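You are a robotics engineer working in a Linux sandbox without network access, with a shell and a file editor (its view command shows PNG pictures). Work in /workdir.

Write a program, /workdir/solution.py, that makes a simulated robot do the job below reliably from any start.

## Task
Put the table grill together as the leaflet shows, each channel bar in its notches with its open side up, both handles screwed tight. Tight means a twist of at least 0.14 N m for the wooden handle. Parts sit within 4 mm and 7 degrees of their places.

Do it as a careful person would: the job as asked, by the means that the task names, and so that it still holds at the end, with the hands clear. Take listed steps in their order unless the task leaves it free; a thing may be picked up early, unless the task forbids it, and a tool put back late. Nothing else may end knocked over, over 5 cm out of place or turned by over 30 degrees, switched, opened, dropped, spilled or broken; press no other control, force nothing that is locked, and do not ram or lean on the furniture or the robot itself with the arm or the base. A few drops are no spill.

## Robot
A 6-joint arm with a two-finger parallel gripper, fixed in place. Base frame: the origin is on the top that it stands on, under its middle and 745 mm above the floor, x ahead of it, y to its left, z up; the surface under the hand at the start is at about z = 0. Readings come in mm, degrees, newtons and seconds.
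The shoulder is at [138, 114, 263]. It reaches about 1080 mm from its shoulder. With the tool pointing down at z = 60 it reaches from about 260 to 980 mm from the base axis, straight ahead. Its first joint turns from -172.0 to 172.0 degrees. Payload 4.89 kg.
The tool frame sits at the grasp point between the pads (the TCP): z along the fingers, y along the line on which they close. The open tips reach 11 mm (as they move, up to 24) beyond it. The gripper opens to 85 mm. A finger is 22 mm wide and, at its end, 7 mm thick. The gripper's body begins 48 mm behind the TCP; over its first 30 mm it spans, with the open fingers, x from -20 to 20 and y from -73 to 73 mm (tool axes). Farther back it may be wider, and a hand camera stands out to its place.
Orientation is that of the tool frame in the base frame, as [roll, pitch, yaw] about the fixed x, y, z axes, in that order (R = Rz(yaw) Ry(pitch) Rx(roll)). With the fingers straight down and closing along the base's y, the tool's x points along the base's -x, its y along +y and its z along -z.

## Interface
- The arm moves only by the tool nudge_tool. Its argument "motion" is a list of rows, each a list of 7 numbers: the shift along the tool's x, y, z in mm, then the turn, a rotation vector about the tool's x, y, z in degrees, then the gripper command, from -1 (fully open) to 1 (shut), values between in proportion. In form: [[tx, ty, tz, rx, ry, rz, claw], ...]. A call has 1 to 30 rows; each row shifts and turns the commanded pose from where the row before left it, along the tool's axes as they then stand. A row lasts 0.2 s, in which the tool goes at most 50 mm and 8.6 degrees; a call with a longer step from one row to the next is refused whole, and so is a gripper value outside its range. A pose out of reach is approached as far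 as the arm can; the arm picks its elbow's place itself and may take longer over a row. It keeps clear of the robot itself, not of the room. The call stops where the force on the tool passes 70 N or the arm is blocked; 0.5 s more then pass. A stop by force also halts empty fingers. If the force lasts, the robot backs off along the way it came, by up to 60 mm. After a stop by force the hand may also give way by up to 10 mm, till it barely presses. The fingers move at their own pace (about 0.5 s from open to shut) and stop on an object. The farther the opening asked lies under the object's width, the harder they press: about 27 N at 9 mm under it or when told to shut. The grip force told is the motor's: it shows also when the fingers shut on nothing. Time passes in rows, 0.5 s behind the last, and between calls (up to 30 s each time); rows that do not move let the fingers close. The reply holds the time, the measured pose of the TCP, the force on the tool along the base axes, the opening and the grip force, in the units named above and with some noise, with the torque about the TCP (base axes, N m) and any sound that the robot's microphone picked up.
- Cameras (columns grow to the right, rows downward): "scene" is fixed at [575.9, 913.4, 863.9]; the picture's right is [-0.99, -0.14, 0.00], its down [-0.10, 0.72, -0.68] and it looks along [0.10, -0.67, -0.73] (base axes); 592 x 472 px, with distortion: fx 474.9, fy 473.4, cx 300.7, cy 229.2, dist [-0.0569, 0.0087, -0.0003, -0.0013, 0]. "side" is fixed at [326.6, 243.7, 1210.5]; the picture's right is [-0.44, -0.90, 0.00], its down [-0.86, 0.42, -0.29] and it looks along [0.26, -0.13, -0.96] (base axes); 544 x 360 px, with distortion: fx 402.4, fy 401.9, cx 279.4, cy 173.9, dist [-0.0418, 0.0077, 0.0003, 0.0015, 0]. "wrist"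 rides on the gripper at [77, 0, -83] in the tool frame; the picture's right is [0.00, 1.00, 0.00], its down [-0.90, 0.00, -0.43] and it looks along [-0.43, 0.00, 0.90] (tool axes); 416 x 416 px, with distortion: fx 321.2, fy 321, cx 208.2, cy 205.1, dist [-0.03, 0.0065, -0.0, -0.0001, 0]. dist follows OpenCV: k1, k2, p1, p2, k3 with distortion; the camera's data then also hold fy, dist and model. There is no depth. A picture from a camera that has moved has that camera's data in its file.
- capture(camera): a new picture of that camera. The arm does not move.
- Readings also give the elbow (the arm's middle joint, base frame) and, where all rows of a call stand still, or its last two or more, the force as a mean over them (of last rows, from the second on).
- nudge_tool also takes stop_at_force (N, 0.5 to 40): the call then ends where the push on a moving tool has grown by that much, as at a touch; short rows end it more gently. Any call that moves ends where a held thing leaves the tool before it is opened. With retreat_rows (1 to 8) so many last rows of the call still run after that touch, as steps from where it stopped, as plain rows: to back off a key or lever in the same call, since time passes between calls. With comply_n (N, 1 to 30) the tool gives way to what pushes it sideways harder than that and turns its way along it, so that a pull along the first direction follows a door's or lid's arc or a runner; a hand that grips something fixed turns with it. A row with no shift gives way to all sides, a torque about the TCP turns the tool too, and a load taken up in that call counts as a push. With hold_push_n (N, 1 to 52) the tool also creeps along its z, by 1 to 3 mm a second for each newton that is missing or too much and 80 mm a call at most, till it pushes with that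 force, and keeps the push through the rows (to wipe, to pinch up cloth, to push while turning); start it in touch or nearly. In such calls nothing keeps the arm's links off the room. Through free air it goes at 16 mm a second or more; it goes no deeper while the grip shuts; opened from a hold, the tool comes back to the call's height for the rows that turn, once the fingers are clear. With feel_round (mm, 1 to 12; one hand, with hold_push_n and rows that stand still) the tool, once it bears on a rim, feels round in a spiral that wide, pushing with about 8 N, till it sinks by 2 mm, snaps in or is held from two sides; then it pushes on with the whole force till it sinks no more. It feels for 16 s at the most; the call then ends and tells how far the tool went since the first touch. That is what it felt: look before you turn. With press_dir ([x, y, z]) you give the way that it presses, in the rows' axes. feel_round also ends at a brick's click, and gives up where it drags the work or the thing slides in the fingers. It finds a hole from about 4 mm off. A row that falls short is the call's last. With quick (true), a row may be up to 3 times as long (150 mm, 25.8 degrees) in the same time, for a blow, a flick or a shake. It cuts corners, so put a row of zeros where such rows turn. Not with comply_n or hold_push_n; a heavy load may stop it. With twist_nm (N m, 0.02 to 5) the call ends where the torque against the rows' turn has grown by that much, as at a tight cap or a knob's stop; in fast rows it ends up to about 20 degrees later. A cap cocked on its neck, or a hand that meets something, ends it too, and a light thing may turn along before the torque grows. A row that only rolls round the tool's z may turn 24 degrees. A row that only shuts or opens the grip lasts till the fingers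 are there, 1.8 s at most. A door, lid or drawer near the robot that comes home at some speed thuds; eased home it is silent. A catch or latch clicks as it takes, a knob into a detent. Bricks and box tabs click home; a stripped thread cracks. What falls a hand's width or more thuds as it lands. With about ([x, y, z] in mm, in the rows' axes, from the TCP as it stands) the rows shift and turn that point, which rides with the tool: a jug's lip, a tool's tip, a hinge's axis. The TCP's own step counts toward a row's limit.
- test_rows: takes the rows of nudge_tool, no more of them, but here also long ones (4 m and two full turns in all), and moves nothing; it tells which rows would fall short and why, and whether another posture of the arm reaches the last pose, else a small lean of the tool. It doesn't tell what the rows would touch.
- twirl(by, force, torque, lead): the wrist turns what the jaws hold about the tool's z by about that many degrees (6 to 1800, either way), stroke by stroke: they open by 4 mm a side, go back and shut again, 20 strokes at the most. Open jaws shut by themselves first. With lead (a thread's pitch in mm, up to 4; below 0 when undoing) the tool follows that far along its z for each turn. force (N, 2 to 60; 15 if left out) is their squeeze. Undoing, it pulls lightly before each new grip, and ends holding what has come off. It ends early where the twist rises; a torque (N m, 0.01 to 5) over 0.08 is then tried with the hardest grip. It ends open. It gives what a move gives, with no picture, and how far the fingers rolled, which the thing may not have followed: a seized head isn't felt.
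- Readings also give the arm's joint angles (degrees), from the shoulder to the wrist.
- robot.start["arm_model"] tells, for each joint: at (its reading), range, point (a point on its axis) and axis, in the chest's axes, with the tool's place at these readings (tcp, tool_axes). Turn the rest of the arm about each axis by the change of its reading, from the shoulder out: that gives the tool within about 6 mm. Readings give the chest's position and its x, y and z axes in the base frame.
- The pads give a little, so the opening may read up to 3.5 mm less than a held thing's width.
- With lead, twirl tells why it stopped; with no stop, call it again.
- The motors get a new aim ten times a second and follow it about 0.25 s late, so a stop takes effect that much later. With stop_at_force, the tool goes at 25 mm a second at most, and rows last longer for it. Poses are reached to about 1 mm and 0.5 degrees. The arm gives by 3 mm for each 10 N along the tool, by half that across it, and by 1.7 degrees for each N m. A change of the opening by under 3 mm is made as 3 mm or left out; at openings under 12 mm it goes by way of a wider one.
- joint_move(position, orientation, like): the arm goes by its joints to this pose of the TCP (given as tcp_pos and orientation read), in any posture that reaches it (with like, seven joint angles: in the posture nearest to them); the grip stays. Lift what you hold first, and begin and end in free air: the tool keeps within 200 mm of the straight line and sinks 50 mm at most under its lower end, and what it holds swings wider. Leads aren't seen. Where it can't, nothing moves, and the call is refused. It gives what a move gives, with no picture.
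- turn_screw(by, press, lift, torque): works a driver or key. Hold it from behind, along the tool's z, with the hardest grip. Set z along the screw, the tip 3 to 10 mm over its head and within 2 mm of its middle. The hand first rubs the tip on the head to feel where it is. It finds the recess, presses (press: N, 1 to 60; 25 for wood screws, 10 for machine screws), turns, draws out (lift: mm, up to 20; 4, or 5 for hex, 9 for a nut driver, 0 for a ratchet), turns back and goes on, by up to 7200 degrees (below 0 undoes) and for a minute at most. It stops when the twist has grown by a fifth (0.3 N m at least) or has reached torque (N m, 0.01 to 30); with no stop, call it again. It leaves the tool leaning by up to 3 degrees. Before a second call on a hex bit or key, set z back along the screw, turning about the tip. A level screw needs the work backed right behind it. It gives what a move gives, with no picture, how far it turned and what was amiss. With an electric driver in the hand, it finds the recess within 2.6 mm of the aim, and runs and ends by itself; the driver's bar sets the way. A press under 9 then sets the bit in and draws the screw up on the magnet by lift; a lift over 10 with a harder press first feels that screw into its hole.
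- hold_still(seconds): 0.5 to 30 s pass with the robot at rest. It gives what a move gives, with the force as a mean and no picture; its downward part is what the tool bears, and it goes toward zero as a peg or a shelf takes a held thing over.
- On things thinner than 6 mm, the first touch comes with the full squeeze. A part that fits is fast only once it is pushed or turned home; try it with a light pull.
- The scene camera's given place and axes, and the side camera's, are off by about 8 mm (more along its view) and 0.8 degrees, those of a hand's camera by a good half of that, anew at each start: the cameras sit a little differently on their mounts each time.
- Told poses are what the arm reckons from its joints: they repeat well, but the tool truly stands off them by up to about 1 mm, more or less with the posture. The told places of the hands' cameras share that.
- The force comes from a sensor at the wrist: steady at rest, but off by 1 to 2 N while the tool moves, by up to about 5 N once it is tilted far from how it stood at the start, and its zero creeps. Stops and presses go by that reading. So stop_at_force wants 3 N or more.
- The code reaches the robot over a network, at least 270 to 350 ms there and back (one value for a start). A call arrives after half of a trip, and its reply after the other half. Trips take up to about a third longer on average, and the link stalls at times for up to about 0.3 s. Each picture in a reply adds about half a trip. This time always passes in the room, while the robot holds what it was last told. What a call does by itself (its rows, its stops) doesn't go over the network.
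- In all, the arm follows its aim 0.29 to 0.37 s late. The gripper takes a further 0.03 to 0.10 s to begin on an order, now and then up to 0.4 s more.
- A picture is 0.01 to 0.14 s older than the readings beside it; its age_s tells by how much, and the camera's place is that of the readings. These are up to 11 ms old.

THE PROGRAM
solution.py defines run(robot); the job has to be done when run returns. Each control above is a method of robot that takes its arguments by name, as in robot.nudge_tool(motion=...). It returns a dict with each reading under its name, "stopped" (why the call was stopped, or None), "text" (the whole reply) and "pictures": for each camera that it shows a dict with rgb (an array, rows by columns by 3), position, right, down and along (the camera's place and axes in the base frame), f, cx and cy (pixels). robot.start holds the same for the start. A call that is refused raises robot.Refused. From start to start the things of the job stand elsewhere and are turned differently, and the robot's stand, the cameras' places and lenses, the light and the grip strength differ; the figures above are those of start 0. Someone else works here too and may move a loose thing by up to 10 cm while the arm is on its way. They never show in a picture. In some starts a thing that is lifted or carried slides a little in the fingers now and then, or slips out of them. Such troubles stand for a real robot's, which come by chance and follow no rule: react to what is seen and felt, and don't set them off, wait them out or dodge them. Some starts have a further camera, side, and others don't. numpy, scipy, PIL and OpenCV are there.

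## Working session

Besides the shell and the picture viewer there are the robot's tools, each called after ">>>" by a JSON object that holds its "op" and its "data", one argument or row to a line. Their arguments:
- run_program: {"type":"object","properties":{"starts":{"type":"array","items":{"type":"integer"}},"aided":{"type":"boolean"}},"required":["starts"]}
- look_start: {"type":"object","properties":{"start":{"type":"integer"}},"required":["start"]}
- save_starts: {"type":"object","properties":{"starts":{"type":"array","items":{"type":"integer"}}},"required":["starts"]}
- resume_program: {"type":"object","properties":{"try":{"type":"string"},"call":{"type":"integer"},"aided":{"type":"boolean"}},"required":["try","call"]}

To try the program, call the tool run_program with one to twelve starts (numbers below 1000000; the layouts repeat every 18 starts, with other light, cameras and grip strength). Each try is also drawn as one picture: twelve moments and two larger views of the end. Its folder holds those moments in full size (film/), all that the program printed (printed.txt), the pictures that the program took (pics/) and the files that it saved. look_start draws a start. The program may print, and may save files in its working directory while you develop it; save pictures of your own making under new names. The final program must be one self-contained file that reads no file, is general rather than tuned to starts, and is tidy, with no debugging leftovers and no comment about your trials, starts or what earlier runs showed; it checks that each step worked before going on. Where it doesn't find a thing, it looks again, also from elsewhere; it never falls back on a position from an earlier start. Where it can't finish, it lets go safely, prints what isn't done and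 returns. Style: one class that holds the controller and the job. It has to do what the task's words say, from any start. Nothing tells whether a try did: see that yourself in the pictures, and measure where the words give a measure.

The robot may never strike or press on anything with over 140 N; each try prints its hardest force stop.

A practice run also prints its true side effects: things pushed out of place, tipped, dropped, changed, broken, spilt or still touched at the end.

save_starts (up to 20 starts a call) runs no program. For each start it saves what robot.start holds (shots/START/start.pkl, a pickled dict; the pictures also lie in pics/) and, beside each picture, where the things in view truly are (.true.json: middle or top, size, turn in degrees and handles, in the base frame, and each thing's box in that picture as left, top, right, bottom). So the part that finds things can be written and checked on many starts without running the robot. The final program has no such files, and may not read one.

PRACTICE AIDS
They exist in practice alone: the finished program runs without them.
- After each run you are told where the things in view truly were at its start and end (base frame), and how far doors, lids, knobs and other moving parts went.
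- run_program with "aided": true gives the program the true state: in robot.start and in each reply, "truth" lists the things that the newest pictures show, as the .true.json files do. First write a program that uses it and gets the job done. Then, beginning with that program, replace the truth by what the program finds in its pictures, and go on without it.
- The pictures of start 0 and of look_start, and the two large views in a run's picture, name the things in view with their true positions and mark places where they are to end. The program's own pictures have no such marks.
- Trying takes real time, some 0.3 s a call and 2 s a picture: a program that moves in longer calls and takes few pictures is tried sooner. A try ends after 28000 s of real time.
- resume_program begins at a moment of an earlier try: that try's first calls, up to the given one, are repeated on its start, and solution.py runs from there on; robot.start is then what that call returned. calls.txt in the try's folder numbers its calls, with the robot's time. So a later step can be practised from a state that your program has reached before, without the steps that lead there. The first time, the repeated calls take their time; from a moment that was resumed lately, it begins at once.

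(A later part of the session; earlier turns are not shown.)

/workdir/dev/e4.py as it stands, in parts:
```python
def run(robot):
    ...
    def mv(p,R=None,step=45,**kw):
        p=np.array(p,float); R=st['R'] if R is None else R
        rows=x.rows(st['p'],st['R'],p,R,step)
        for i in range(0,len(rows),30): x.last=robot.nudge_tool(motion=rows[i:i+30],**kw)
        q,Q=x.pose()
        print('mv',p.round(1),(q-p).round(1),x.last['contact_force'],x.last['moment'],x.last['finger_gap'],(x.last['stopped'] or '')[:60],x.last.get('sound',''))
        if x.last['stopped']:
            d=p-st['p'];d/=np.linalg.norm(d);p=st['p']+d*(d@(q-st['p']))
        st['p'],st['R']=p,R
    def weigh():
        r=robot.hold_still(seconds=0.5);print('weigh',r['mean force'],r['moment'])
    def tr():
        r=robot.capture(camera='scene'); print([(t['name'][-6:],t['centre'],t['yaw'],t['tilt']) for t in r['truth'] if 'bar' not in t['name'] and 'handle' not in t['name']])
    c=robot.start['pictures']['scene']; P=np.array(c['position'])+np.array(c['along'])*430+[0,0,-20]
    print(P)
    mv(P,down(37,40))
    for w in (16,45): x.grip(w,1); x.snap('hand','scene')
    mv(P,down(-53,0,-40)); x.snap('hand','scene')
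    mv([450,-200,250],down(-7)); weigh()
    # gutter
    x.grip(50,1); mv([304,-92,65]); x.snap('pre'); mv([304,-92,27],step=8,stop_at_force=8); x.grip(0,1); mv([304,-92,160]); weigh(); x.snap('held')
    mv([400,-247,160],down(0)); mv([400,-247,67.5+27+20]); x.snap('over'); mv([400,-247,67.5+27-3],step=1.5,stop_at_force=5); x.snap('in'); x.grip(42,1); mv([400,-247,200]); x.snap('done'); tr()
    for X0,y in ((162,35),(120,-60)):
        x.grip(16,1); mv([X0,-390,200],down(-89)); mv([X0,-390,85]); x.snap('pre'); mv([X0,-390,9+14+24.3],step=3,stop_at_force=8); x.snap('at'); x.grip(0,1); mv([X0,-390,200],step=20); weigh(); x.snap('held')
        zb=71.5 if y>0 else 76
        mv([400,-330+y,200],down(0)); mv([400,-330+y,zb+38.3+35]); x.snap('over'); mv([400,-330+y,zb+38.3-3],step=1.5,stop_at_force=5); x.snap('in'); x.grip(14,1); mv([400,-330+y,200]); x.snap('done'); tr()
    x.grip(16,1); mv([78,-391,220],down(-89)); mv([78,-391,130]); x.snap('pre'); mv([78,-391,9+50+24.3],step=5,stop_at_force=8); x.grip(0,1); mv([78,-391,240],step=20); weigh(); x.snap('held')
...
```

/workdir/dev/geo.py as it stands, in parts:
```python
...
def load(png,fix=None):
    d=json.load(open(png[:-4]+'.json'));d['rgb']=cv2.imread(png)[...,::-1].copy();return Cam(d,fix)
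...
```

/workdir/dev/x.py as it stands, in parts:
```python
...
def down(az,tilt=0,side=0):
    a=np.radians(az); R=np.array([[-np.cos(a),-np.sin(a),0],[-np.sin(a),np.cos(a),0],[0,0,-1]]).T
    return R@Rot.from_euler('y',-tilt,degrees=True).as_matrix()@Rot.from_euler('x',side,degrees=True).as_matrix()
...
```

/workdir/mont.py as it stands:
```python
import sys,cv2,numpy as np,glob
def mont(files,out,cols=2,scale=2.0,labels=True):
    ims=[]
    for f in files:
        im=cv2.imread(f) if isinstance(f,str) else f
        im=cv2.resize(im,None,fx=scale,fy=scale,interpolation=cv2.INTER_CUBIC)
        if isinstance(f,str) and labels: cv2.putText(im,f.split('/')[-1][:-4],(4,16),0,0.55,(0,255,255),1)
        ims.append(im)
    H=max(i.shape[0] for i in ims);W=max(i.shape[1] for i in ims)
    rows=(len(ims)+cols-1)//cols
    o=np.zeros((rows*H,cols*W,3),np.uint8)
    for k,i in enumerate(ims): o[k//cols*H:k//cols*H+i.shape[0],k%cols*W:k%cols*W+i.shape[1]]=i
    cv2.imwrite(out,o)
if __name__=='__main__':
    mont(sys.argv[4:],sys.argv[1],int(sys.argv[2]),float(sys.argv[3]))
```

```bash
cd /workdir; python3 mont.py v/all_a.png 3 1.0 shots/{0,1,2,3,4,5,6,7,8}/pics/000_scene.png; python3 mont.py v/all_b.png 3 1.0 shots/{9,10,11,12,13,14,15,16,17}/pics/000_scene.png; python3 - <<'E'
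import pickle
d=pickle.load(open('shots/0/start.pkl','rb'))
print(d['arm_model'])
print(d['text'])
E
```

```text
{'at': [-34.37, -9.25, 0.0, 124.61, 115.48, 90.03, -34.36], 'range': [[-170.0, 170.0], [-95.0, 112.0], [0.0, 0.0], [2.0, 164.0], [-66.0, 273.0], [-170.0, 170.0], [-175.0, 175.0]], 'point': [[60.0, 0.0, 0.0], [137.9, 113.9, 0.0], [137.9, 113.9, 0.0], [7.6, 44.3, 419.5], [300.0, -155.6, 251.6], [371.7, -50.8, 251.6], [454.3, -107.4, 151.8]], 'axis': [[0.0, 0.0, 1.0], [0.5645, 0.8254, 0.0], [0.0, 0.0, 0.0], [0.5645, 0.8254, 0.0], [-0.5645, -0.8254, 0.0], [-0.8254, 0.5645, -0.002], [0.0014, -0.0016, -1.0]], 'slides': [False, False, False, False, False, False, False], 'tcp': [454.5, -107.7, 9.8], 'tool_axes': [[-1.0, 0.0002, -0.0014], [0.0002, 1.0, -0.0016], [0.0014, -0.0016, -1.0]]}
t: 0.0
tcp_pos: [454.5, -107.7, 272.7]
orientation: [-179.9, 0.1, -180.0]
contact_force: [0.0, 0.0, 0.0]
moment: [0.0, 0.0, 0.0]
finger_gap: 85.2
finger_force: 0.0
joint angles: [-34.4, -9.2, 0.0, 124.6, 115.5, 90.0, -34.4]
elbow: [8.0, 44.0, 683.0]
chest position: [0.1, -0.0, 262.9]
chest axes: [[1.0, 0.0002, 0.0], [-0.0002, 1.0, 0.0], [0.0, 0.0, 1.0]]
```

View /workdir/v/all_a.png

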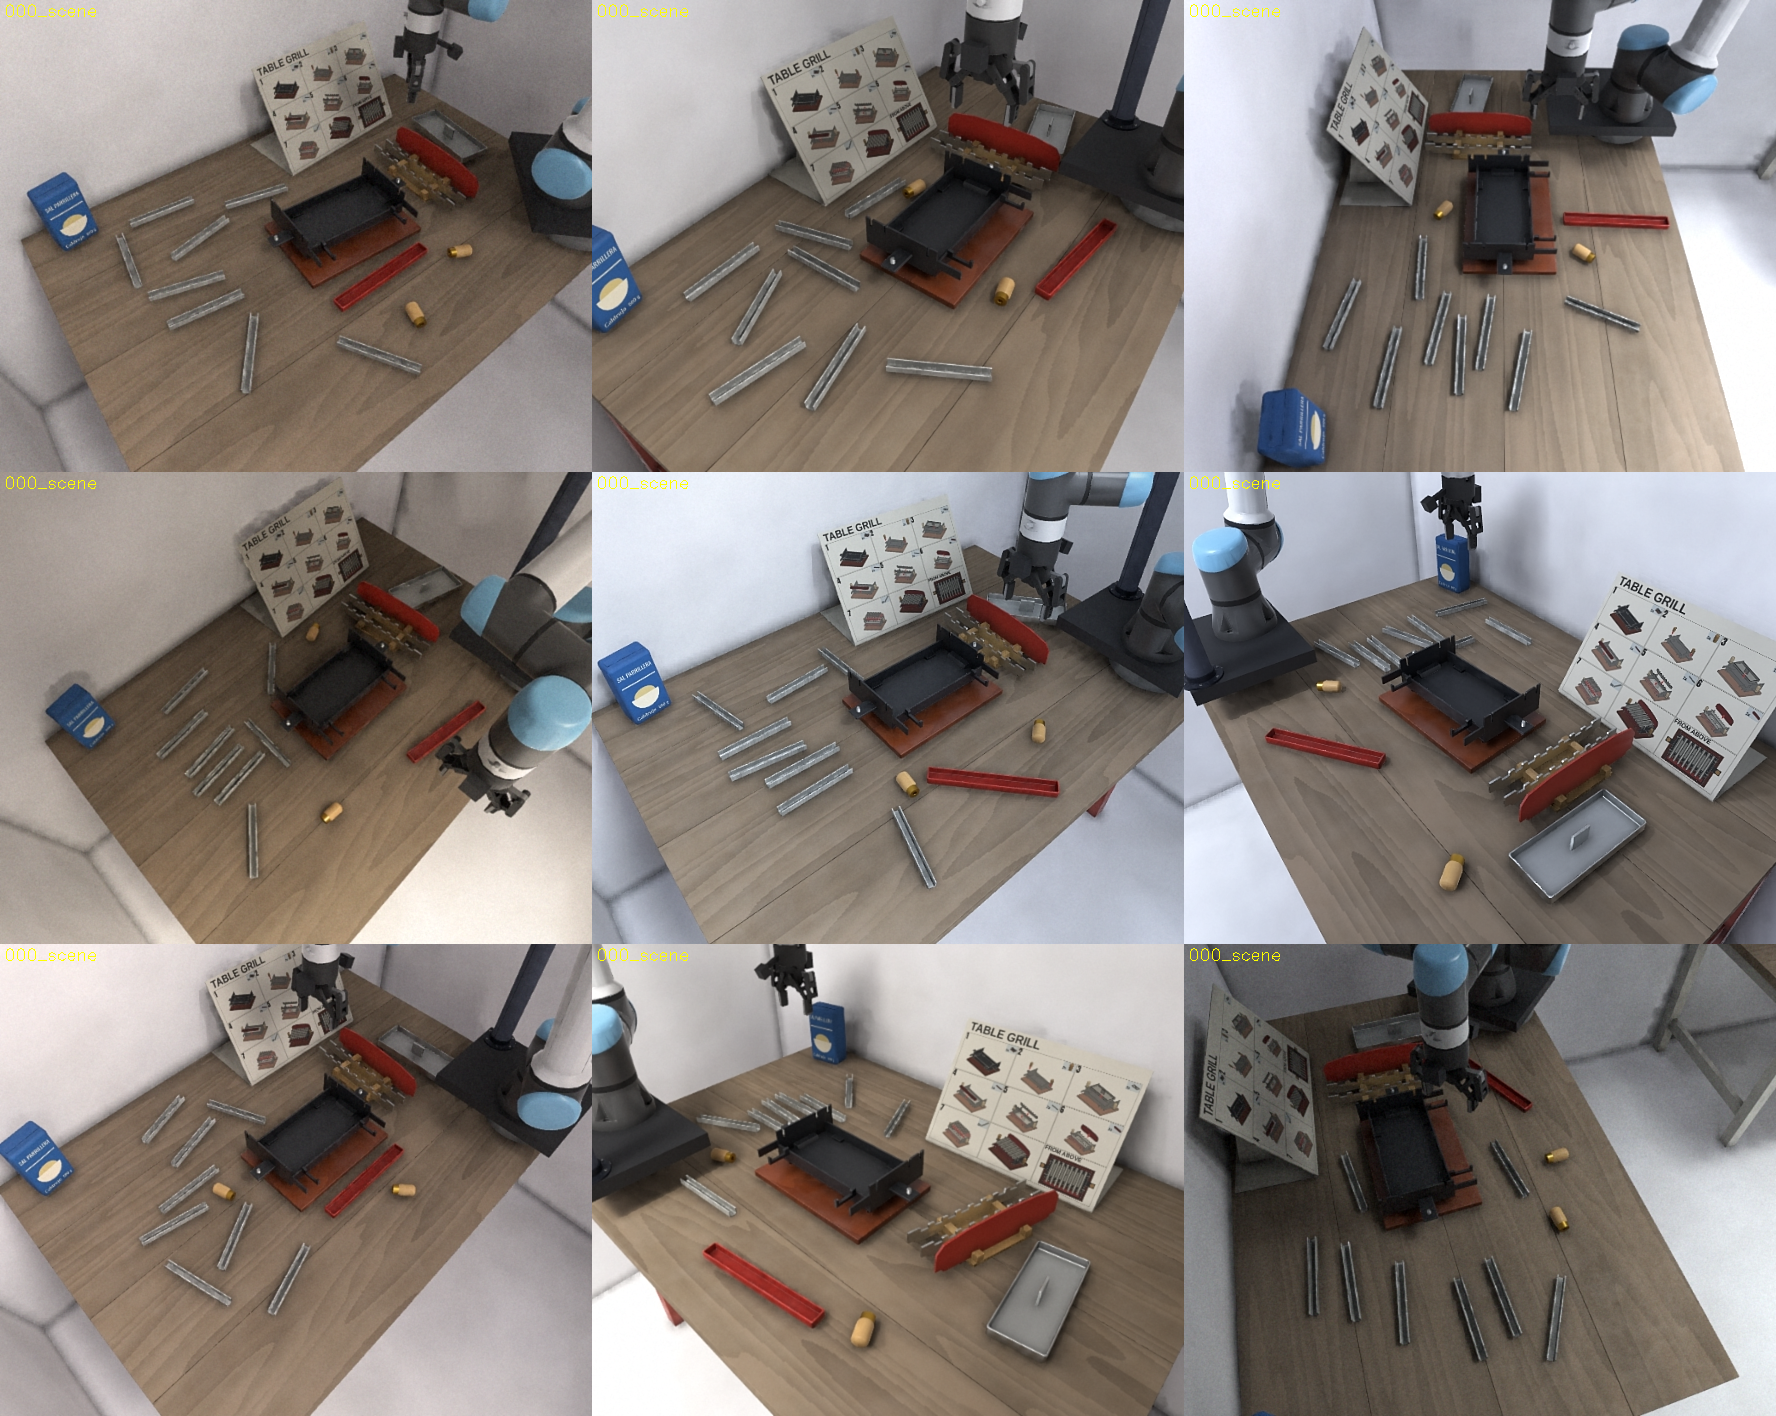

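View /workdir/v/all_b.png

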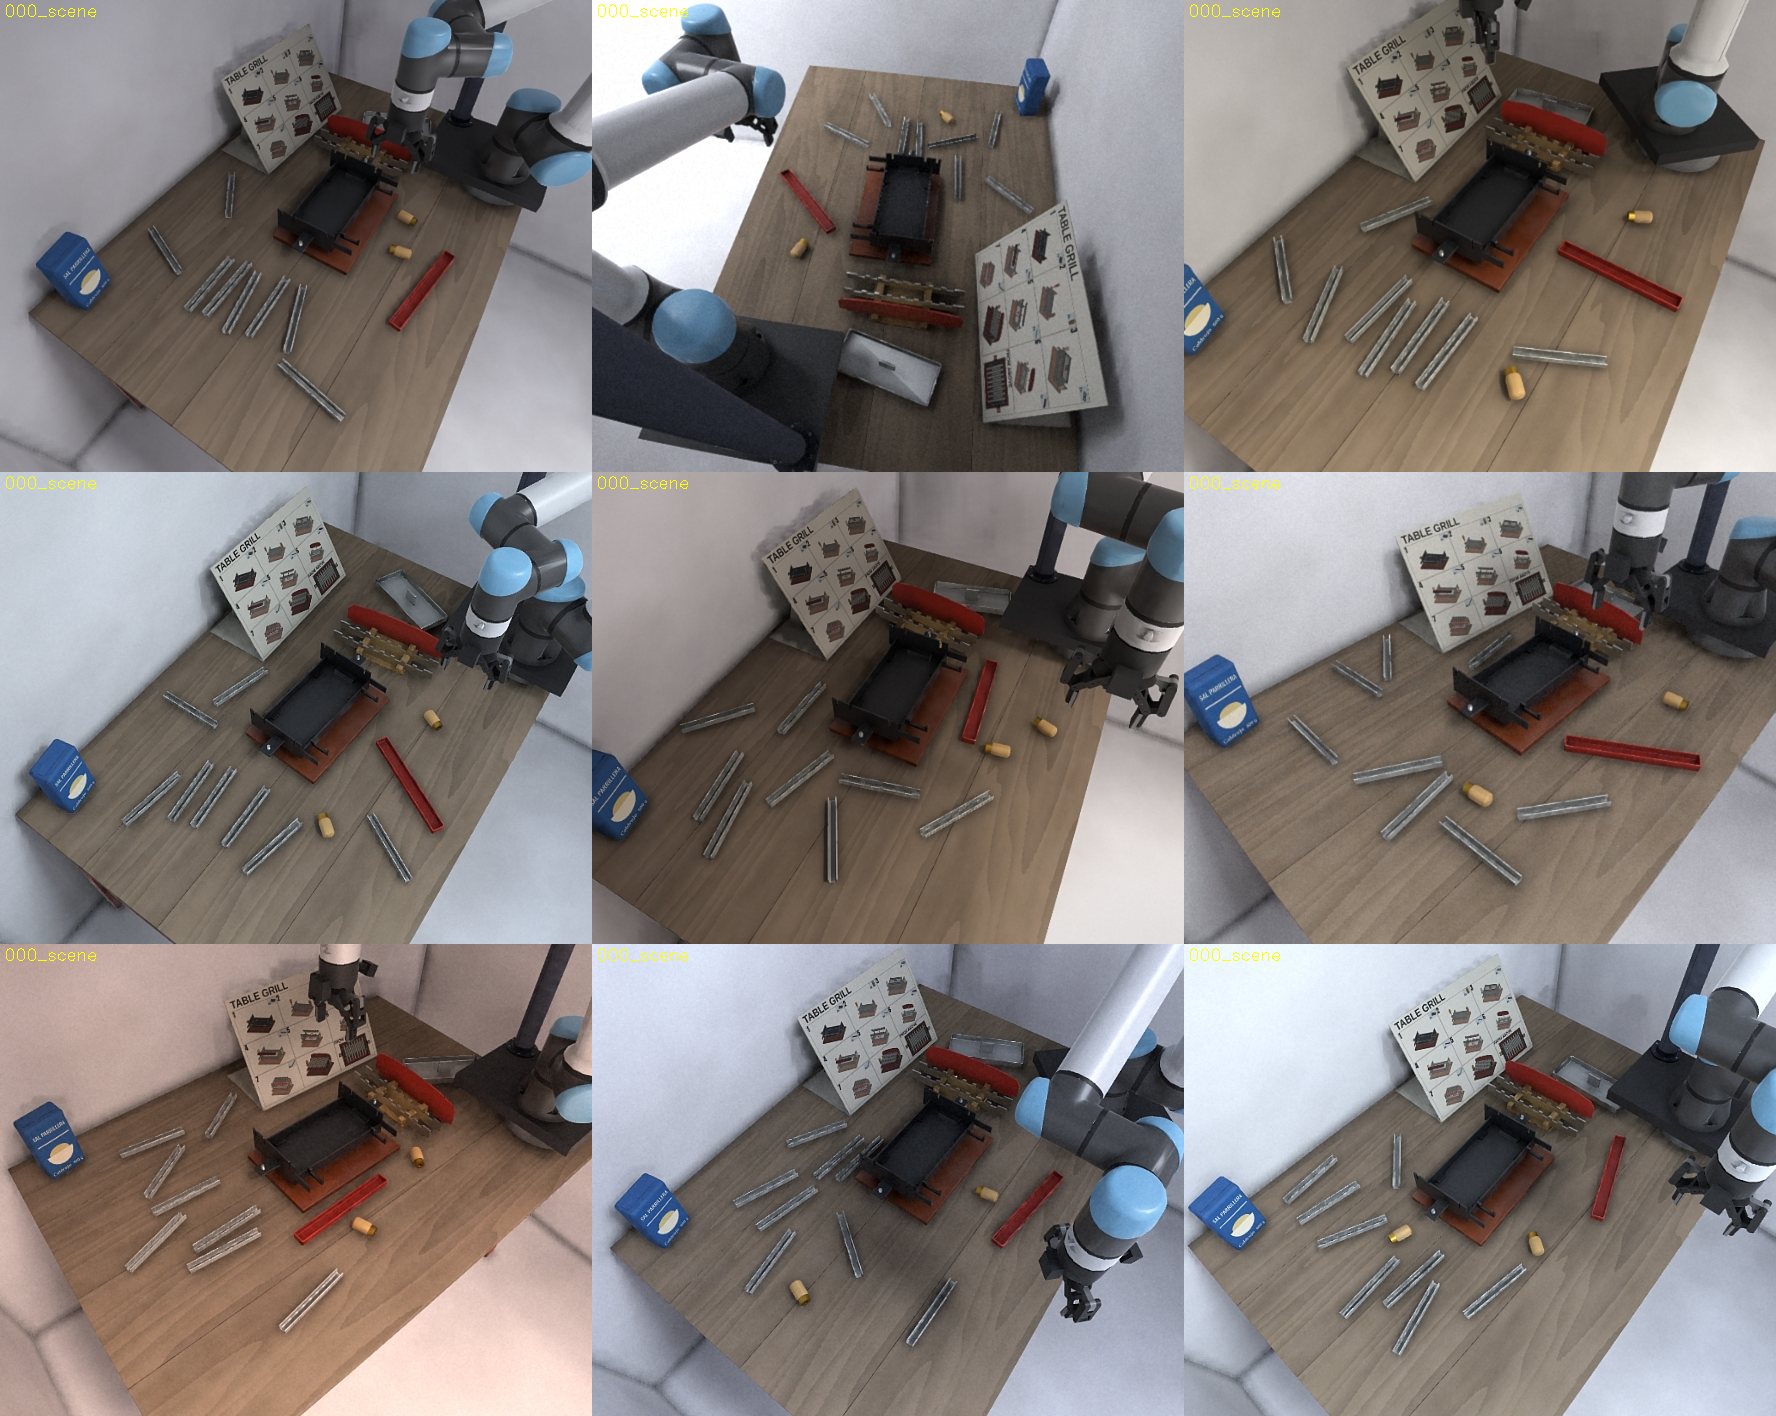

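```bash
cd /workdir; python3 - <<'E'
s=open('dev/e4.py').read()
a=s.index("    c=robot.start['pictures']['scene']"); b=s.index("    mv([450,-200,250],down(-7))")
s=s[:a]+s[b:]
s=s.replace("        st['p'],st['R']=p,R\n","        elif np.linalg.norm(q-p)>5: print('SHORT',x.last['text'][:300]); p,R=q,Q\n        st['p'],st['R']=p,R\n")
open('dev/e6.py','w').write(s)
E
cat dev/x.py dev/e6.py > solution.py
```

```text
(no output)
```

>>> {"op": "run_program", "data": {
  "starts": [1],
  "aided": true
}}

```text
start 1: the program ran to its end; ended at 171 s after 109 calls; force stops 0; side effects: none; picture: runs/010_start1/film.png
truly, at the start (base frame, mm): table grill firebox middle [400.0, -330.0, 51.0], turned -180.0 degrees; ember pan middle [-88.0, -335.0, 21.0], turned -165.0 degrees; grease gutter middle [304.0, -92.0, 9.0], turned -7.0 degrees; notched rail middle [162.0, -390.0, 26.0], turned -89.0 degrees; notched rail middle [120.0, -390.0, 26.0], turned -89.0 degrees; wind shield middle [78.0, -391.0, 49.0], turned -89.0 degrees; channel bar middle [683.0, -171.0, 8.0], turned -150.0 degrees; channel bar middle [774.0, -310.0, 8.0], turned -79.0 degrees; channel bar middle [857.0, -404.0, 8.0], turned -102.0 degrees; channel bar middle [746.0, -626.0, 8.0], turned 89.0 degrees; channel bar middle [625.0, -476.0, 8.0], turned 1.0 degrees; channel bar middle [764.0, -507.0, 8.0], turned -68.0 degrees; channel bar middle [393.0, -528.0, 8.0], turned 82.0 degrees; channel bar middle [568.0, -555.0, 8.0], turned -165.0 degrees; wooden handle middle [474.0, -166.0, 14.0], turned -167.0 degrees; wooden handle middle [324.0, -474.0, 14.0], turned 172.0 degrees
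truly, at the end (base frame, mm): table grill firebox middle [400.0, -330.0, 51.0], turned 180.0 degrees; ember pan middle [-88.0, -335.0, 21.0], turned -165.0 degrees; grease gutter middle [304.0, -92.0, 9.0], turned -7.0 degrees; notched rail middle [399.0, -295.0, 87.0], turned 0.0 degrees; notched rail middle [399.0, -390.0, 92.0], turned 0.0 degrees; wind shield middle [75.0, -391.0, 49.0], turned -89.0 degrees; channel bar middle [515.0, -233.0, 58.0], turned 177.0 degrees; channel bar middle [480.0, -328.0, 104.0], turned -180.0 degrees; channel bar middle [857.0, -404.0, 8.0], turned -102.0 degrees; channel bar middle [746.0, -626.0, 8.0], turned 89.0 degrees; channel bar middle [625.0, -476.0, 8.0], turned 1.0 degrees; channel bar middle [764.0, -507.0, 8.0], turned -68.0 degrees; channel bar middle [393.0, -528.0, 8.0], turned 82.0 degrees; channel bar middle [568.0, -555.0, 8.0], turned -165.0 degrees; wooden handle middle [474.0, -166.0, 14.0], turned -167.0 degrees; wooden handle middle [324.0, -474.0, 14.0], turned 172.0 degrees
 180.0, 0), ('er pan', [-88.0, -335.0, 21.0], -165.0, 0), ('gutter', [304.0, -92.0, 9.0], -7.0, 0), ('d rail', [399.0, -295.0, 87.0], 0.0, 0), ('d rail', [399.0, -390.0, 92.0], 0.0, 0), ('shield', [75.0, -391.0, 49.0], -89.0, 3)]
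grip 32 31.9 0.1 116.3 [0.4, -0.2, -0.6] [399.3, -425.7, 238.6]
mv [ 675.5 -158.   199. ] [ 0.8 -4.2 -2.9] [-0.3, -0.6, -0.2] [0.08, -0.04, 0.0] 31.9  
SHORT t: 120.0
tcp_pos: [676.3, -162.2, 196.1]
orientation: [-180.0, 0.4, 119.9]
contact_force: [-0.3, -0.6, -0.2]
moment: [0.08, -0.04, 0.0]
finger_gap: 31.9
finger_force: 0.0
joint angles: [-26.8, 26.3, 0.0, 95.5, 122.1, 90.2, 33.3]
elbow: [230.8, -78.9, 644.2]
joints allow a turn about the tool's z of:
mv [ 675.5 -158.    64. ] [-0.1  1.4  0.2] [0.0, -0.4, 0.3] [0.06, 0.02, -0.01] 31.9  
mv [ 675.5 -158.    29. ] [-0.7  1.4  0.1] [-0.2, -0.3, 0.7] [0.06, -0.02, 0.0] 31.9  
grip 0 17.1 30.8 126.7 [0.2, -0.9, 0.6] [674.8, -156.7, 29.1]
mv [ 675.5 -158.   199. ] [0.7 0.7 0.4] [0.0, 0.0, -0.9] [-0.03, -0.03, -0.03] 17.1  
weigh [0.12, -0.15, -0.92] [-0.02, -0.05, -0.03]
mv [ 512. -315.  200.] [-0.1  1.6  0.5] [0.5, 0.2, 0.0] [-0.07, 0.07, 0.0] 17.1  
mv [ 512.  -315.   145.5] [-0.1  1.7  0.9] [0.2, -0.2, 0.3] [-0.01, 0.03, 0.01] 17.1  
mv [ 512.  -315.   121.5] [-0.5  1.2  5.5] [0.2, 0.3, -1.0] [-0.08, 0.02, -0.01] 17.1 stopped in row 16: the force on the tool changed by as much  
grip 22 22.0 0.0 140.1 [0.2, 0.3, 0.0] [511.5, -313.9, 127.2]
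mv [ 512. -315.  200.] [-0.5  1.1  0.2] [0.2, -0.2, 0.3] [0.04, 0.02, -0.01] 22.0  
grip 32 31.9 0.0 143.8 [0.1, -0.2, -0.2] [511.6, -313.9, 200.2]
mv [ 759.3 -312.9  199. ] [-0.1  0.6 -1.3] [-0.3, -0.1, -0.1] [0.03, -0.05, 0.0] 31.9  
mv [ 759.3 -312.9   64. ] [-0.9  0.9 -0.9] [-0.2, -0.1, 0.2] [0.02, -0.01, 0.0] 31.9  
mv [ 759.3 -312.9   29. ] [-0.6  0.5 -0.9] [0.4, 0.0, 0.4] [0.02, 0.04, -0.01] 31.9  
grip 0 16.8 31.2 153.2 [0.8, 0.1, 0.7] [758.7, -312.3, 28.0]
mv [ 759.3 -312.9  199. ] [-0.3  0.2 -0.8] [0.0, -0.1, -1.1] [0.02, 0.0, 0.0] 16.8  
weigh [0.1, -0.25, -1.04] [0.03, 0.02, -0.01]
mv [ 480. -315.  200.] [0.  1.1 1. ] [0.9, 0.4, -0.6] [-0.03, 0.15, -0.01] 16.8  
mv [ 480.  -315.   145.5] [-0.1  1.6  0.7] [0.3, -0.1, -0.3] [0.05, 0.04, -0.01] 16.8  
mv [ 480.  -315.   121.5] [0.  0.6 5.1] [-0.6, -0.4, 0.1] [0.05, 0.03, 0.01] 16.8 stopped in row 16: the force on the tool changed by as much  
grip 22 22.0 0.0 168.3 [0.0, 0.0, 0.8] [480.0, -314.4, 126.6]
mv [ 480. -315.  200.] [-0.2  0.8  0.5] [0.2, -0.1, 0.2] [0.02, 0.03, -0.02] 22.0
```

```bash
cd /workdir; cut -c1-230 runs/010_start1/printed.txt | head -90; ls runs/010_start1/pics
```

```text
mv [ 450. -200.  250.] [ 0.3  0.  -0.1] [-0.4, -0.4, 0.2] [0.06, -0.04, 0.0] 85.3  
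weigh [-0.26, -0.41, 0.22] [0.07, 0.01, -0.01]
grip 50 49.9 0.1 4.1 [-0.2, -0.3, 0.4] [450.1, -200.0, 249.8]
mv [304. -92.  65.] [ 9.4 -6.5 12. ] [0.2, -0.4, 0.1] [0.07, 0.05, 0.01] 49.9  
SHORT t: 6.3
tcp_pos: [313.4, -98.5, 77.0]
orientation: [179.9, -0.1, 173.1]
contact_force: [0.2, -0.4, 0.1]
moment: [0.07, 0.05, 0.01]
finger_gap: 49.9
finger_force: 0.1
joint angles: [-50.7, 0.6, 0.0, 159.6, 160.1, 90.0, -43.8]
elbow: [68.0, 0.9, 688.1]
out of reach, approached as far as the arm can: ro
mv [304. -92.  27.] [ 9.8 -6.5 49. ] [0.3, -0.1, 0.0] [0.03, 0.06, 0.0] 49.9  
SHORT t: 7.9
tcp_pos: [313.8, -98.5, 76.0]
orientation: [179.9, -0.2, 173.1]
contact_force: [0.3, -0.1, 0.0]
moment: [0.03, 0.06, 0.0]
finger_gap: 49.9
finger_force: 0.1
joint angles: [-50.7, 1.0, 0.0, 159.6, 160.4, 90.1, -43.8]
elbow: [70.1, -1.2, 688.0]
out of reach, approached as far as the arm can: ro
grip 0 0.0 25.0 9.4 [0.2, -0.5, 0.0] [313.8, -98.5, 75.9]
mv [304. -92. 160.] [-1.4  0.   0. ] [0.1, -0.6, -0.5] [0.11, 0.03, -0.02] 0.0  
weigh [0.22, -0.49, -0.38] [0.04, 0.07, -0.01]
mv [ 400. -247.  160.] [-0.9 -0.4  0.4] [-0.3, 0.4, 0.2] [-0.06, -0.05, -0.02] 0.0  
mv [ 400.  -247.   114.5] [-1.   0.2  0.9] [0.2, -0.1, 0.2] [0.03, 0.05, -0.01] 0.0  
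mv [ 400.  -247.    91.5] [-0.5 -0.5  1.3] [-0.2, 0.1, 0.6] [0.0, -0.02, -0.02] 0.0  
grip 42 42.0 0.1 22.4 [-0.2, 0.0, 0.5] [399.5, -247.5, 92.9]
mv [ 400. -247.  200.] [-1.3  0.6  1.3] [-0.2, 0.2, -0.5] [0.0, -0.02, -0.02] 42.0  
[('irebox', [400.0, -330.0, 51.0], -180.0, 0), ('er pan', [-88.0, -335.0, 21.0], -165.0, 0), ('gutter', [304.0, -92.0, 9.0], -7.0, 0), ('d rail', [162.0, -390.0, 26.0], -89.0, 0), ('d rail', [120.0, -390.0, 26.0], -89.0, 0), ('shi
grip 16 15.9 0.1 26.2 [0.1, 0.1, -0.6] [398.7, -246.4, 201.2]
mv [ 162. -390.  200.] [-1.3  0.   1.1] [0.4, 0.3, 0.4] [-0.04, 0.06, -0.01] 15.9  
mv [ 162. -390.   85.] [-0.8  0.4  1.6] [-0.1, -0.2, 0.5] [0.03, -0.02, -0.01] 15.9  
mv [ 162.  -390.    47.3] [-0.7  0.3  1.4] [0.1, -0.2, 1.0] [0.04, 0.01, -0.02] 15.9  
grip 0 4.1 28.2 36.9 [0.6, -0.4, 0.3] [161.4, -389.7, 48.7]
mv [ 162. -390.  200.] [-1.3  1.1  1. ] [-0.1, -0.1, -2.5] [0.02, -0.01, 0.0] 4.1  
weigh [0.0, 0.01, -2.49] [0.03, 0.0, -0.01]
mv [ 400. -295.  200.] [-0.9 -0.4  2. ] [-0.8, -0.2, -2.3] [0.02, -0.13, 0.0] 4.1  
mv [ 400.  -295.   144.8] [-1.1 -0.5  1.6] [-0.1, -0.2, -1.8] [0.02, -0.02, -0.02] 4.1  
mv [ 400.  -295.   106.8] [-1.3  0.   3.3] [0.0, -0.6, -1.2] [0.07, 0.02, 0.0] 4.1 stopped in row 26: the force on the tool changed by as much  
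grip 14 13.9 0.1 54.5 [0.0, -0.3, 0.6] [398.7, -295.0, 110.2]
mv [ 400. -295.  200.] [-1.4 -0.2  0.3] [0.1, 0.3, 0.0] [-0.03, 0.03, -0.02] 13.9  
[('irebox', [400.0, -330.0, 51.0], 180.0, 0), ('er pan', [-88.0, -335.0, 21.0], -165.0, 0), ('gutter', [304.0, -92.0, 9.0], -7.0, 0), ('d rail', [399.0, -295.0, 87.0], 0.0, 0), ('d rail', [120.0, -390.0, 26.0], -89.0, 0), ('shield
grip 16 16.8 0.1 58.5 [0.2, 0.3, -0.1] [398.7, -295.3, 200.3]
mv [ 120. -390.  200.] [-2.   0.4 -0.7] [0.4, 0.1, 0.1] [0.0, 0.06, -0.01] 16.8  
mv [ 120. -390.   85.] [-1.   0.1 -0.1] [0.0, 0.0, 0.6] [-0.02, -0.02, -0.01] 16.8  
mv [ 120.  -390.    47.3] [-0.2 -0.2  9.5] [1.1, -0.3, 0.0] [0.06, 0.05, -0.03] 16.8 stopped in row 12: the force on the tool changed by as much  
grip 0 4.1 28.0 68.9 [0.1, -0.6, 0.2] [119.2, -390.5, 57.0]
mv [ 120. -390.  200.] [-1.3  0.2  0.8] [0.3, -0.1, -2.5] [0.04, 0.03, 0.0] 4.1  
weigh [0.28, -0.09, -2.57] [0.01, 0.01, 0.0]
mv [ 400. -390.  200.] [-1.1 -0.2  1.2] [-0.1, 0.3, -2.4] [-0.05, -0.04, 0.01] 4.1  
mv [ 400.  -390.   149.3] [-1.7  0.2  1.4] [0.2, 0.2, -2.0] [-0.02, 0.03, -0.01] 4.1  
mv [ 400.  -390.   111.3] [-1.2 -0.3 12.1] [0.1, -0.2, -1.6] [0.03, 0.0, 0.0] 4.1 stopped in row 21: the force on the tool changed by as much  
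grip 14 13.9 0.0 85.2 [0.1, -0.2, 0.5] [398.8, -390.4, 123.7]
mv [ 400. -390.  200.] [-1.1 -0.2  0.4] [0.2, -0.2, -0.5] [0.05, 0.03, -0.01] 13.9  
[('irebox', [400.0, -330.0, 51.0], 180.0, 0), ('er pan', [-88.0, -335.0, 21.0], -165.0, 0), ('gutter', [304.0, -92.0, 9.0], -7.0, 0), ('d rail', [399.0, -295.0, 87.0], 0.0, 0), ('d rail', [399.0, -390.0, 92.0], 0.0, 0), ('shield',
grip 16 16.8 0.1 89.2 [-0.3, -0.2, -0.5] [398.9, -390.2, 200.1]
mv [  78. -391.  220.] [ 9.8  0.6 -0.9] [0.2, -0.3, 0.2] [0.05, 0.03, -0.02] 16.8  
SHORT t: 92.6
tcp_pos: [87.8, -390.4, 219.1]
orientation: [179.6, -0.1, 94.1]
contact_force: [0.2, -0.3, 0.2]
moment: [0.05, 0.03, -0.02]
finger_gap: 16.8
finger_force: 0.1
joint angles: [-106.1, -7.3, 0.0, 132.0, 124.4, 89.7, -20.3]
elbow: [81.9, 50.0, 685.0]
out of reach, approached as far as the arm ca
mv [  78. -391.  130.] [ 8.9  0.6 84.1] [-0.5, 0.1, 0.2] [-0.02, -0.07, -0.01] 16.8  
SHORT t: 93.8
tcp_pos: [86.9, -390.4, 214.1]
orientation: [179.7, -0.1, 94.2]
contact_force: [-0.5, 0.1, 0.2]
moment: [-0.02, -0.07, -0.01]
finger_gap: 16.8
finger_force: 0.0
joint angles: [-106.3, -6.8, 0.0, 132.5, 125.4, 89.8, -20.4]
elbow: [80.9, 46.1, 685.0]
out of reach, approached as far as the arm 
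mv [  78.  -391.    83.3] [  9.1   0.4 131.1] [0.1, -0.1, 0.4] [0.01, 0.0, 0.0] 16.8  
SHORT t: 95.4
tcp_pos: [87.1, -390.6, 214.4]
orientation: [179.7, -0.1, 94.2]
contact_force: [0.1, -0.1, 0.4]
moment: [0.01, 0.0, 0.0]
finger_gap: 16.8
000_scene.json
000_scene.png
000_side.json
000_side.png
000_wrist.json
000_wrist.png
006_wrist.json
006_wrist.png
012_wrist.json
012_wrist.png
015_wrist.json
015_wrist.png
018_wrist.json
018_wrist.png
021_wrist.json
021_wrist.png
022_scene.json
022_scene.png
027_wrist.json
027_wrist.png
029_wrist.json
029_wrist.png
034_wrist.json
034_wrist.png
038_wrist.json
038_wrist.png
041_wrist.json
041_wrist.png
044_wrist.json
044_wrist.png
045_scene.json
045_scene.png
050_wrist.json
050_wrist.png
053_wrist.json
053_wrist.png
058_wrist.json
058_wrist.png
062_wrist.json
062_wrist.png
065_wrist.json
065_wrist.png
068_wrist.json
068_wrist.png
069_scene.json
069_scene.png
074_wrist.json
074_wrist.png
080_wrist.json
080_wrist.png
084_wrist.json
084_wrist.png
087_wrist.json
087_wrist.png
090_wrist.json
090_wrist.png
091_scene.json
091_scene.png
096_wrist.json
096_wrist.png
102_wrist.json
102_wrist.png
105_wrist.json
105_wrist.png
108_wrist.json
108_wrist.png
111_wrist.json
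111_wrist.png
116_wrist.json
116_wrist.png
122_wrist.json
122_wrist.png
125_wrist.json
125_wrist.png
128_wrist.json
128_wrist.png
131_wrist.json
131_wrist.png
```

View /workdir/runs/010_start1/film.png

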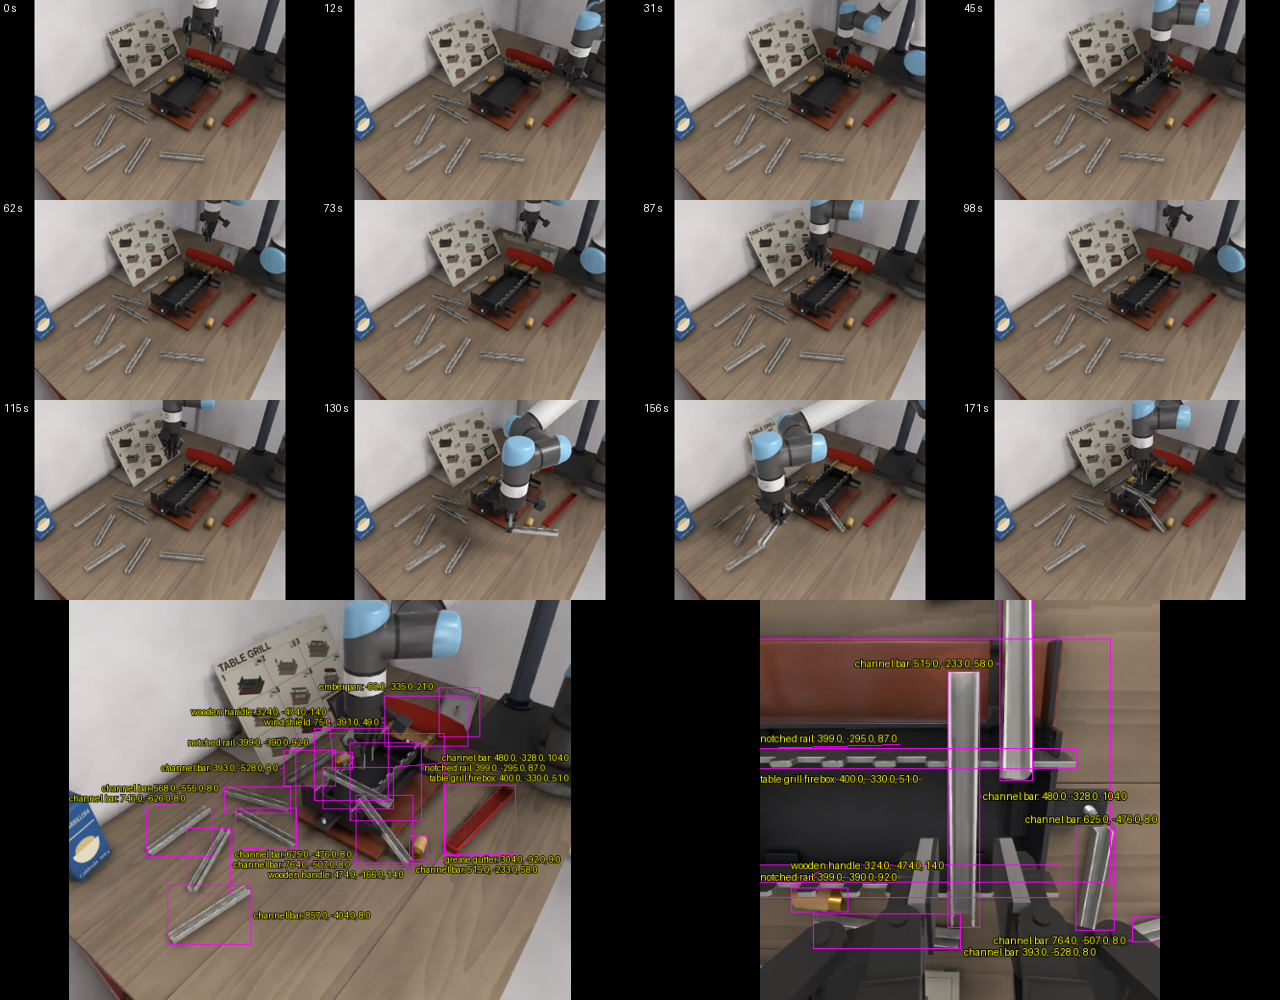

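```bash
cd /workdir; P=runs/010_start1/pics; python3 mont.py v/m.png 4 1.0 $P/{027,029,034,038,041,044,050,053,096,102,105,108,116,122,125,128}_wrist.png; tail -42 runs/010_start1/printed.txt | cut -c1-200 | head -14
```

```text
out of reach, approached as far as the arm can:
weigh [-0.03, -0.1, 0.31] [0.02, 0.02, 0.0]
mv [ 400. -424.  240.] [ 0.6 -1.2 -0.6] [-0.1, -0.1, 0.0] [0.01, -0.02, -0.02] 0.0  
mv [ 400.  -424.   185.3] [-0.2 -2.1  0.1] [0.4, -0.1, 0.7] [0.03, 0.05, -0.01] 0.0  
mv [ 400.  -424.   147.3] [-0.2 -2.1 -0.8] [0.5, -0.1, 0.1] [0.01, 0.06, 0.01] 0.0  
grip 14 13.9 0.0 112.5 [0.5, 0.0, 0.2] [399.8, -426.2, 146.5]
mv [ 400. -424.  240.] [-0.7 -1.7 -1.1] [0.8, -0.1, -0.6] [0.01, 0.11, 0.0] 13.9  
[('irebox', [400.0, -330.0, 51.0], 180.0, 0), ('er pan', [-88.0, -335.0, 21.0], -165.0, 0), ('gutter', [304.0, -92.0, 9.0], -7.0, 0), ('d rail', [399.0, -295.0, 87.0], 0.0, 0), ('d rail', [399.0, -390
grip 32 31.9 0.1 116.3 [0.4, -0.2, -0.6] [399.3, -425.7, 238.6]
mv [ 675.5 -158.   199. ] [ 0.8 -4.2 -2.9] [-0.3, -0.6, -0.2] [0.08, -0.04, 0.0] 31.9  
SHORT t: 120.0
tcp_pos: [676.3, -162.2, 196.1]
orientation: [-180.0, 0.4, 119.9]
contact_force: [-0.3, -0.6, -0.2]
```

View /workdir/v/m.png

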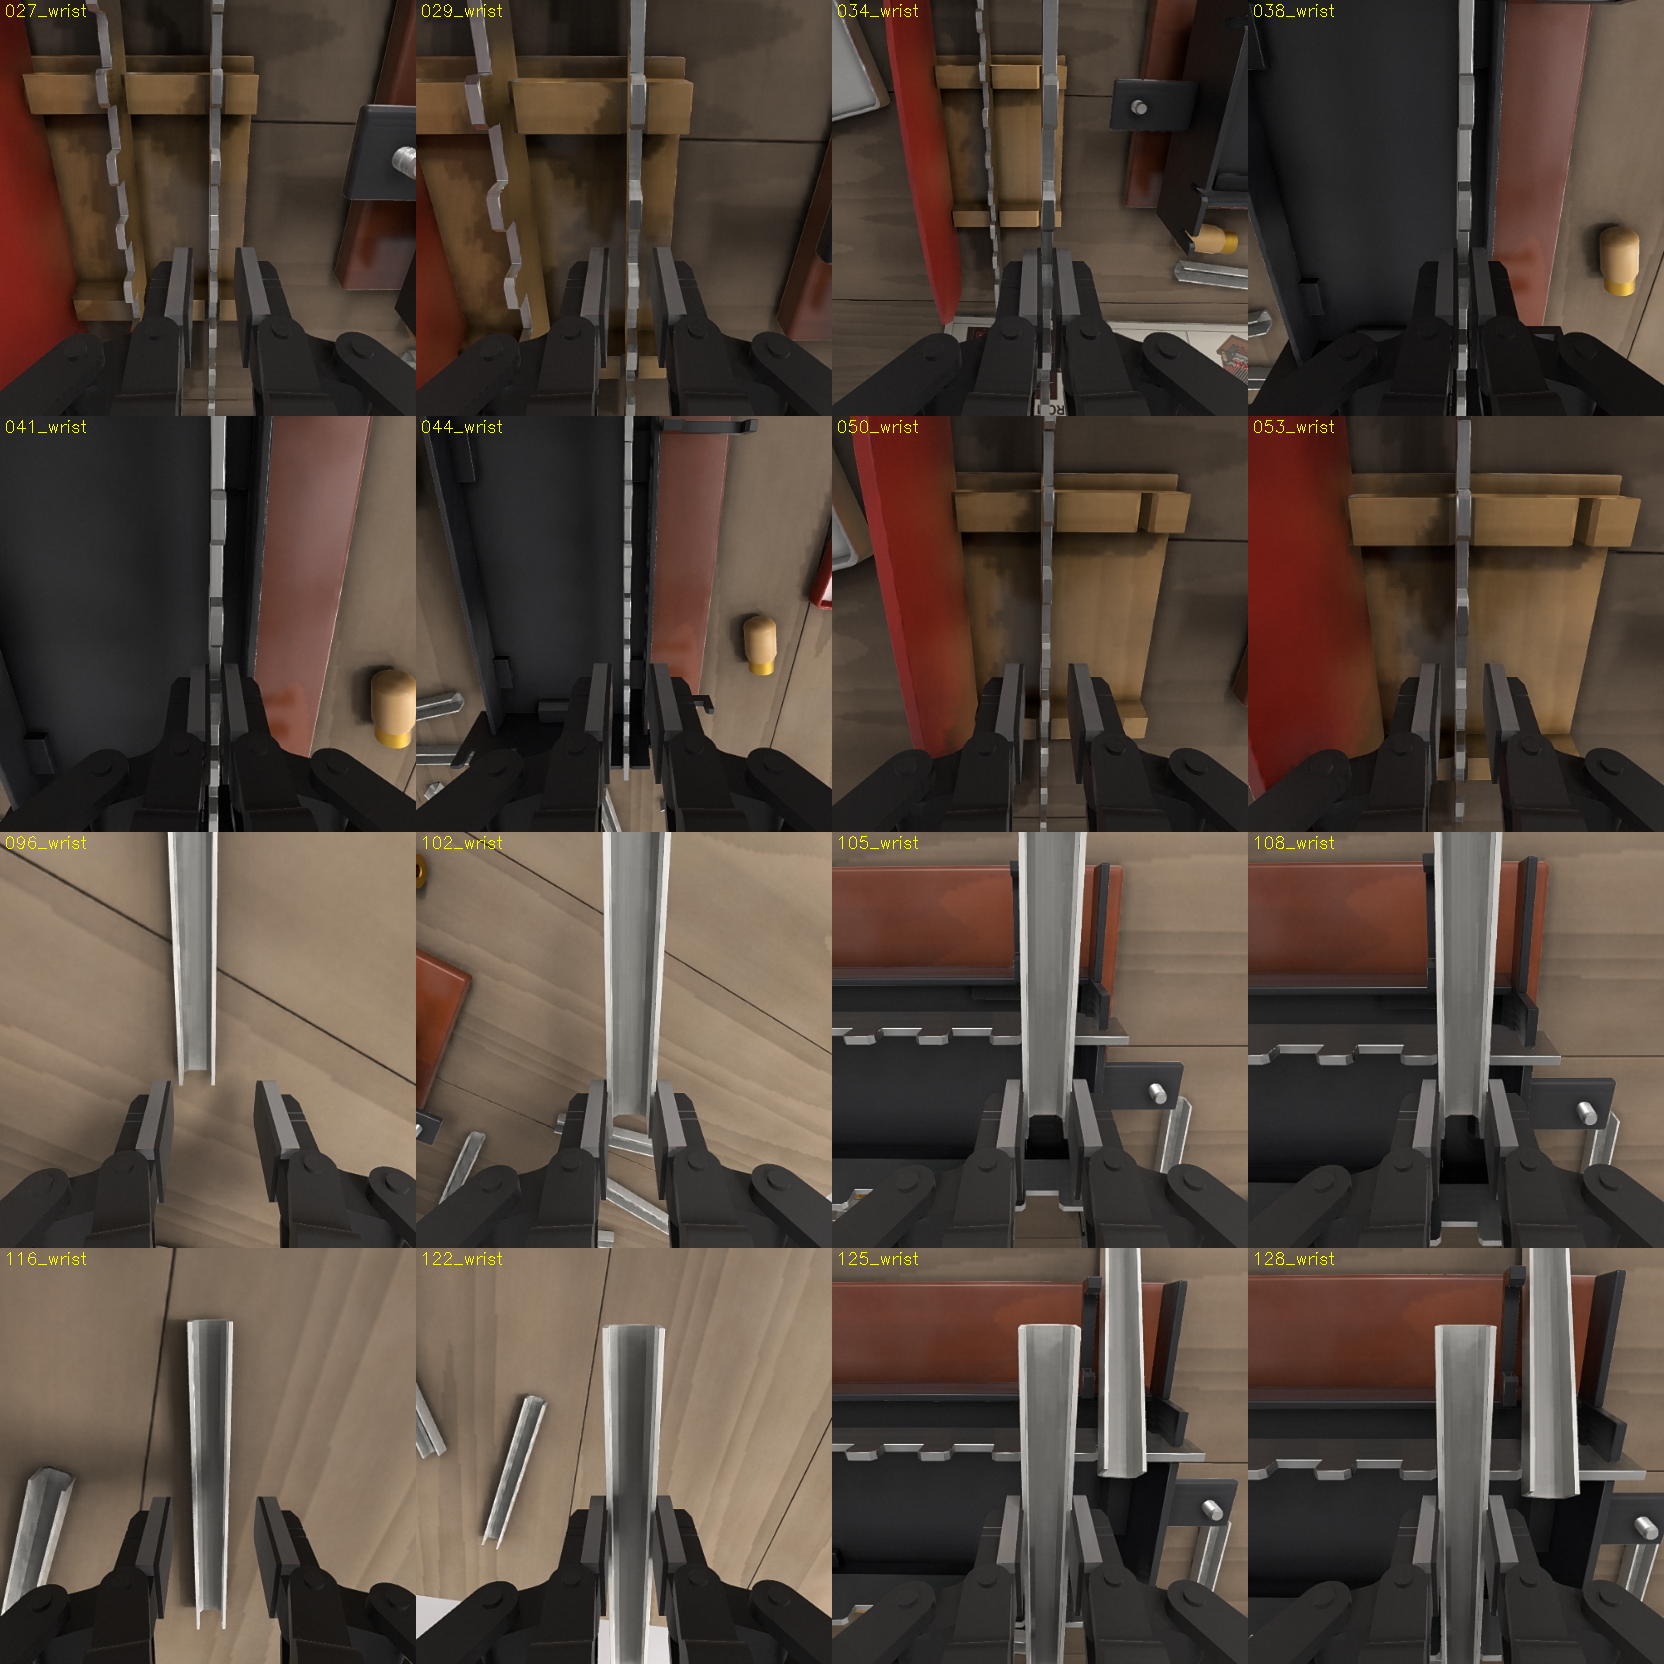

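>>> {"op": "save_starts", "data": {
  "starts": [18,19,20,21,22,23,24,25,26,27,28,29,30,31,32,33,34,35,36,37]
}}

```text
shots/18: start.pkl, pics/000_scene.true.json, pics/000_wrist.true.json, pics/000_side.true.json
shots/19: start.pkl, pics/000_scene.true.json, pics/000_wrist.true.json, pics/000_side.true.json
shots/20: start.pkl, pics/000_scene.true.json, pics/000_wrist.true.json, pics/000_side.true.json
shots/21: start.pkl, pics/000_scene.true.json, pics/000_wrist.true.json, pics/000_side.true.json
shots/22: start.pkl, pics/000_scene.true.json, pics/000_wrist.true.json, pics/000_side.true.json
shots/23: start.pkl, pics/000_scene.true.json, pics/000_wrist.true.json, pics/000_side.true.json
shots/24: start.pkl, pics/000_scene.true.json, pics/000_wrist.true.json, pics/000_side.true.json
shots/25: start.pkl, pics/000_scene.true.json, pics/000_wrist.true.json, pics/000_side.true.json
shots/26: start.pkl, pics/000_scene.true.json, pics/000_wrist.true.json, pics/000_side.true.json
shots/27: start.pkl, pics/000_scene.true.json, pics/000_wrist.true.json, pics/000_side.true.json
shots/28: start.pkl, pics/000_scene.true.json, pics/000_wrist.true.json, pics/000_side.true.json
shots/29: start.pkl, pics/000_scene.true.json, pics/000_wrist.true.json, pics/000_side.true.json
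shots/30: start.pkl, pics/000_scene.true.json, pics/000_wrist.true.json, pics/000_side.true.json
shots/31: start.pkl, pics/000_scene.true.json, pics/000_wrist.true.json, pics/000_side.true.json
shots/32: start.pkl, pics/000_scene.true.json, pics/000_wrist.true.json, pics/000_side.true.json
shots/33: start.pkl, pics/000_scene.true.json, pics/000_wrist.true.json, pics/000_side.true.json
shots/34: start.pkl, pics/000_scene.true.json, pics/000_wrist.true.json, pics/000_side.true.json
shots/35: start.pkl, pics/000_scene.true.json, pics/000_wrist.true.json, pics/000_side.true.json
shots/36: start.pkl, pics/000_scene.true.json, pics/000_wrist.true.json, pics/000_side.true.json
shots/37: start.pkl, pics/000_scene.true.json, pics/000_wrist.true.json, pics/000_side.true.json
```

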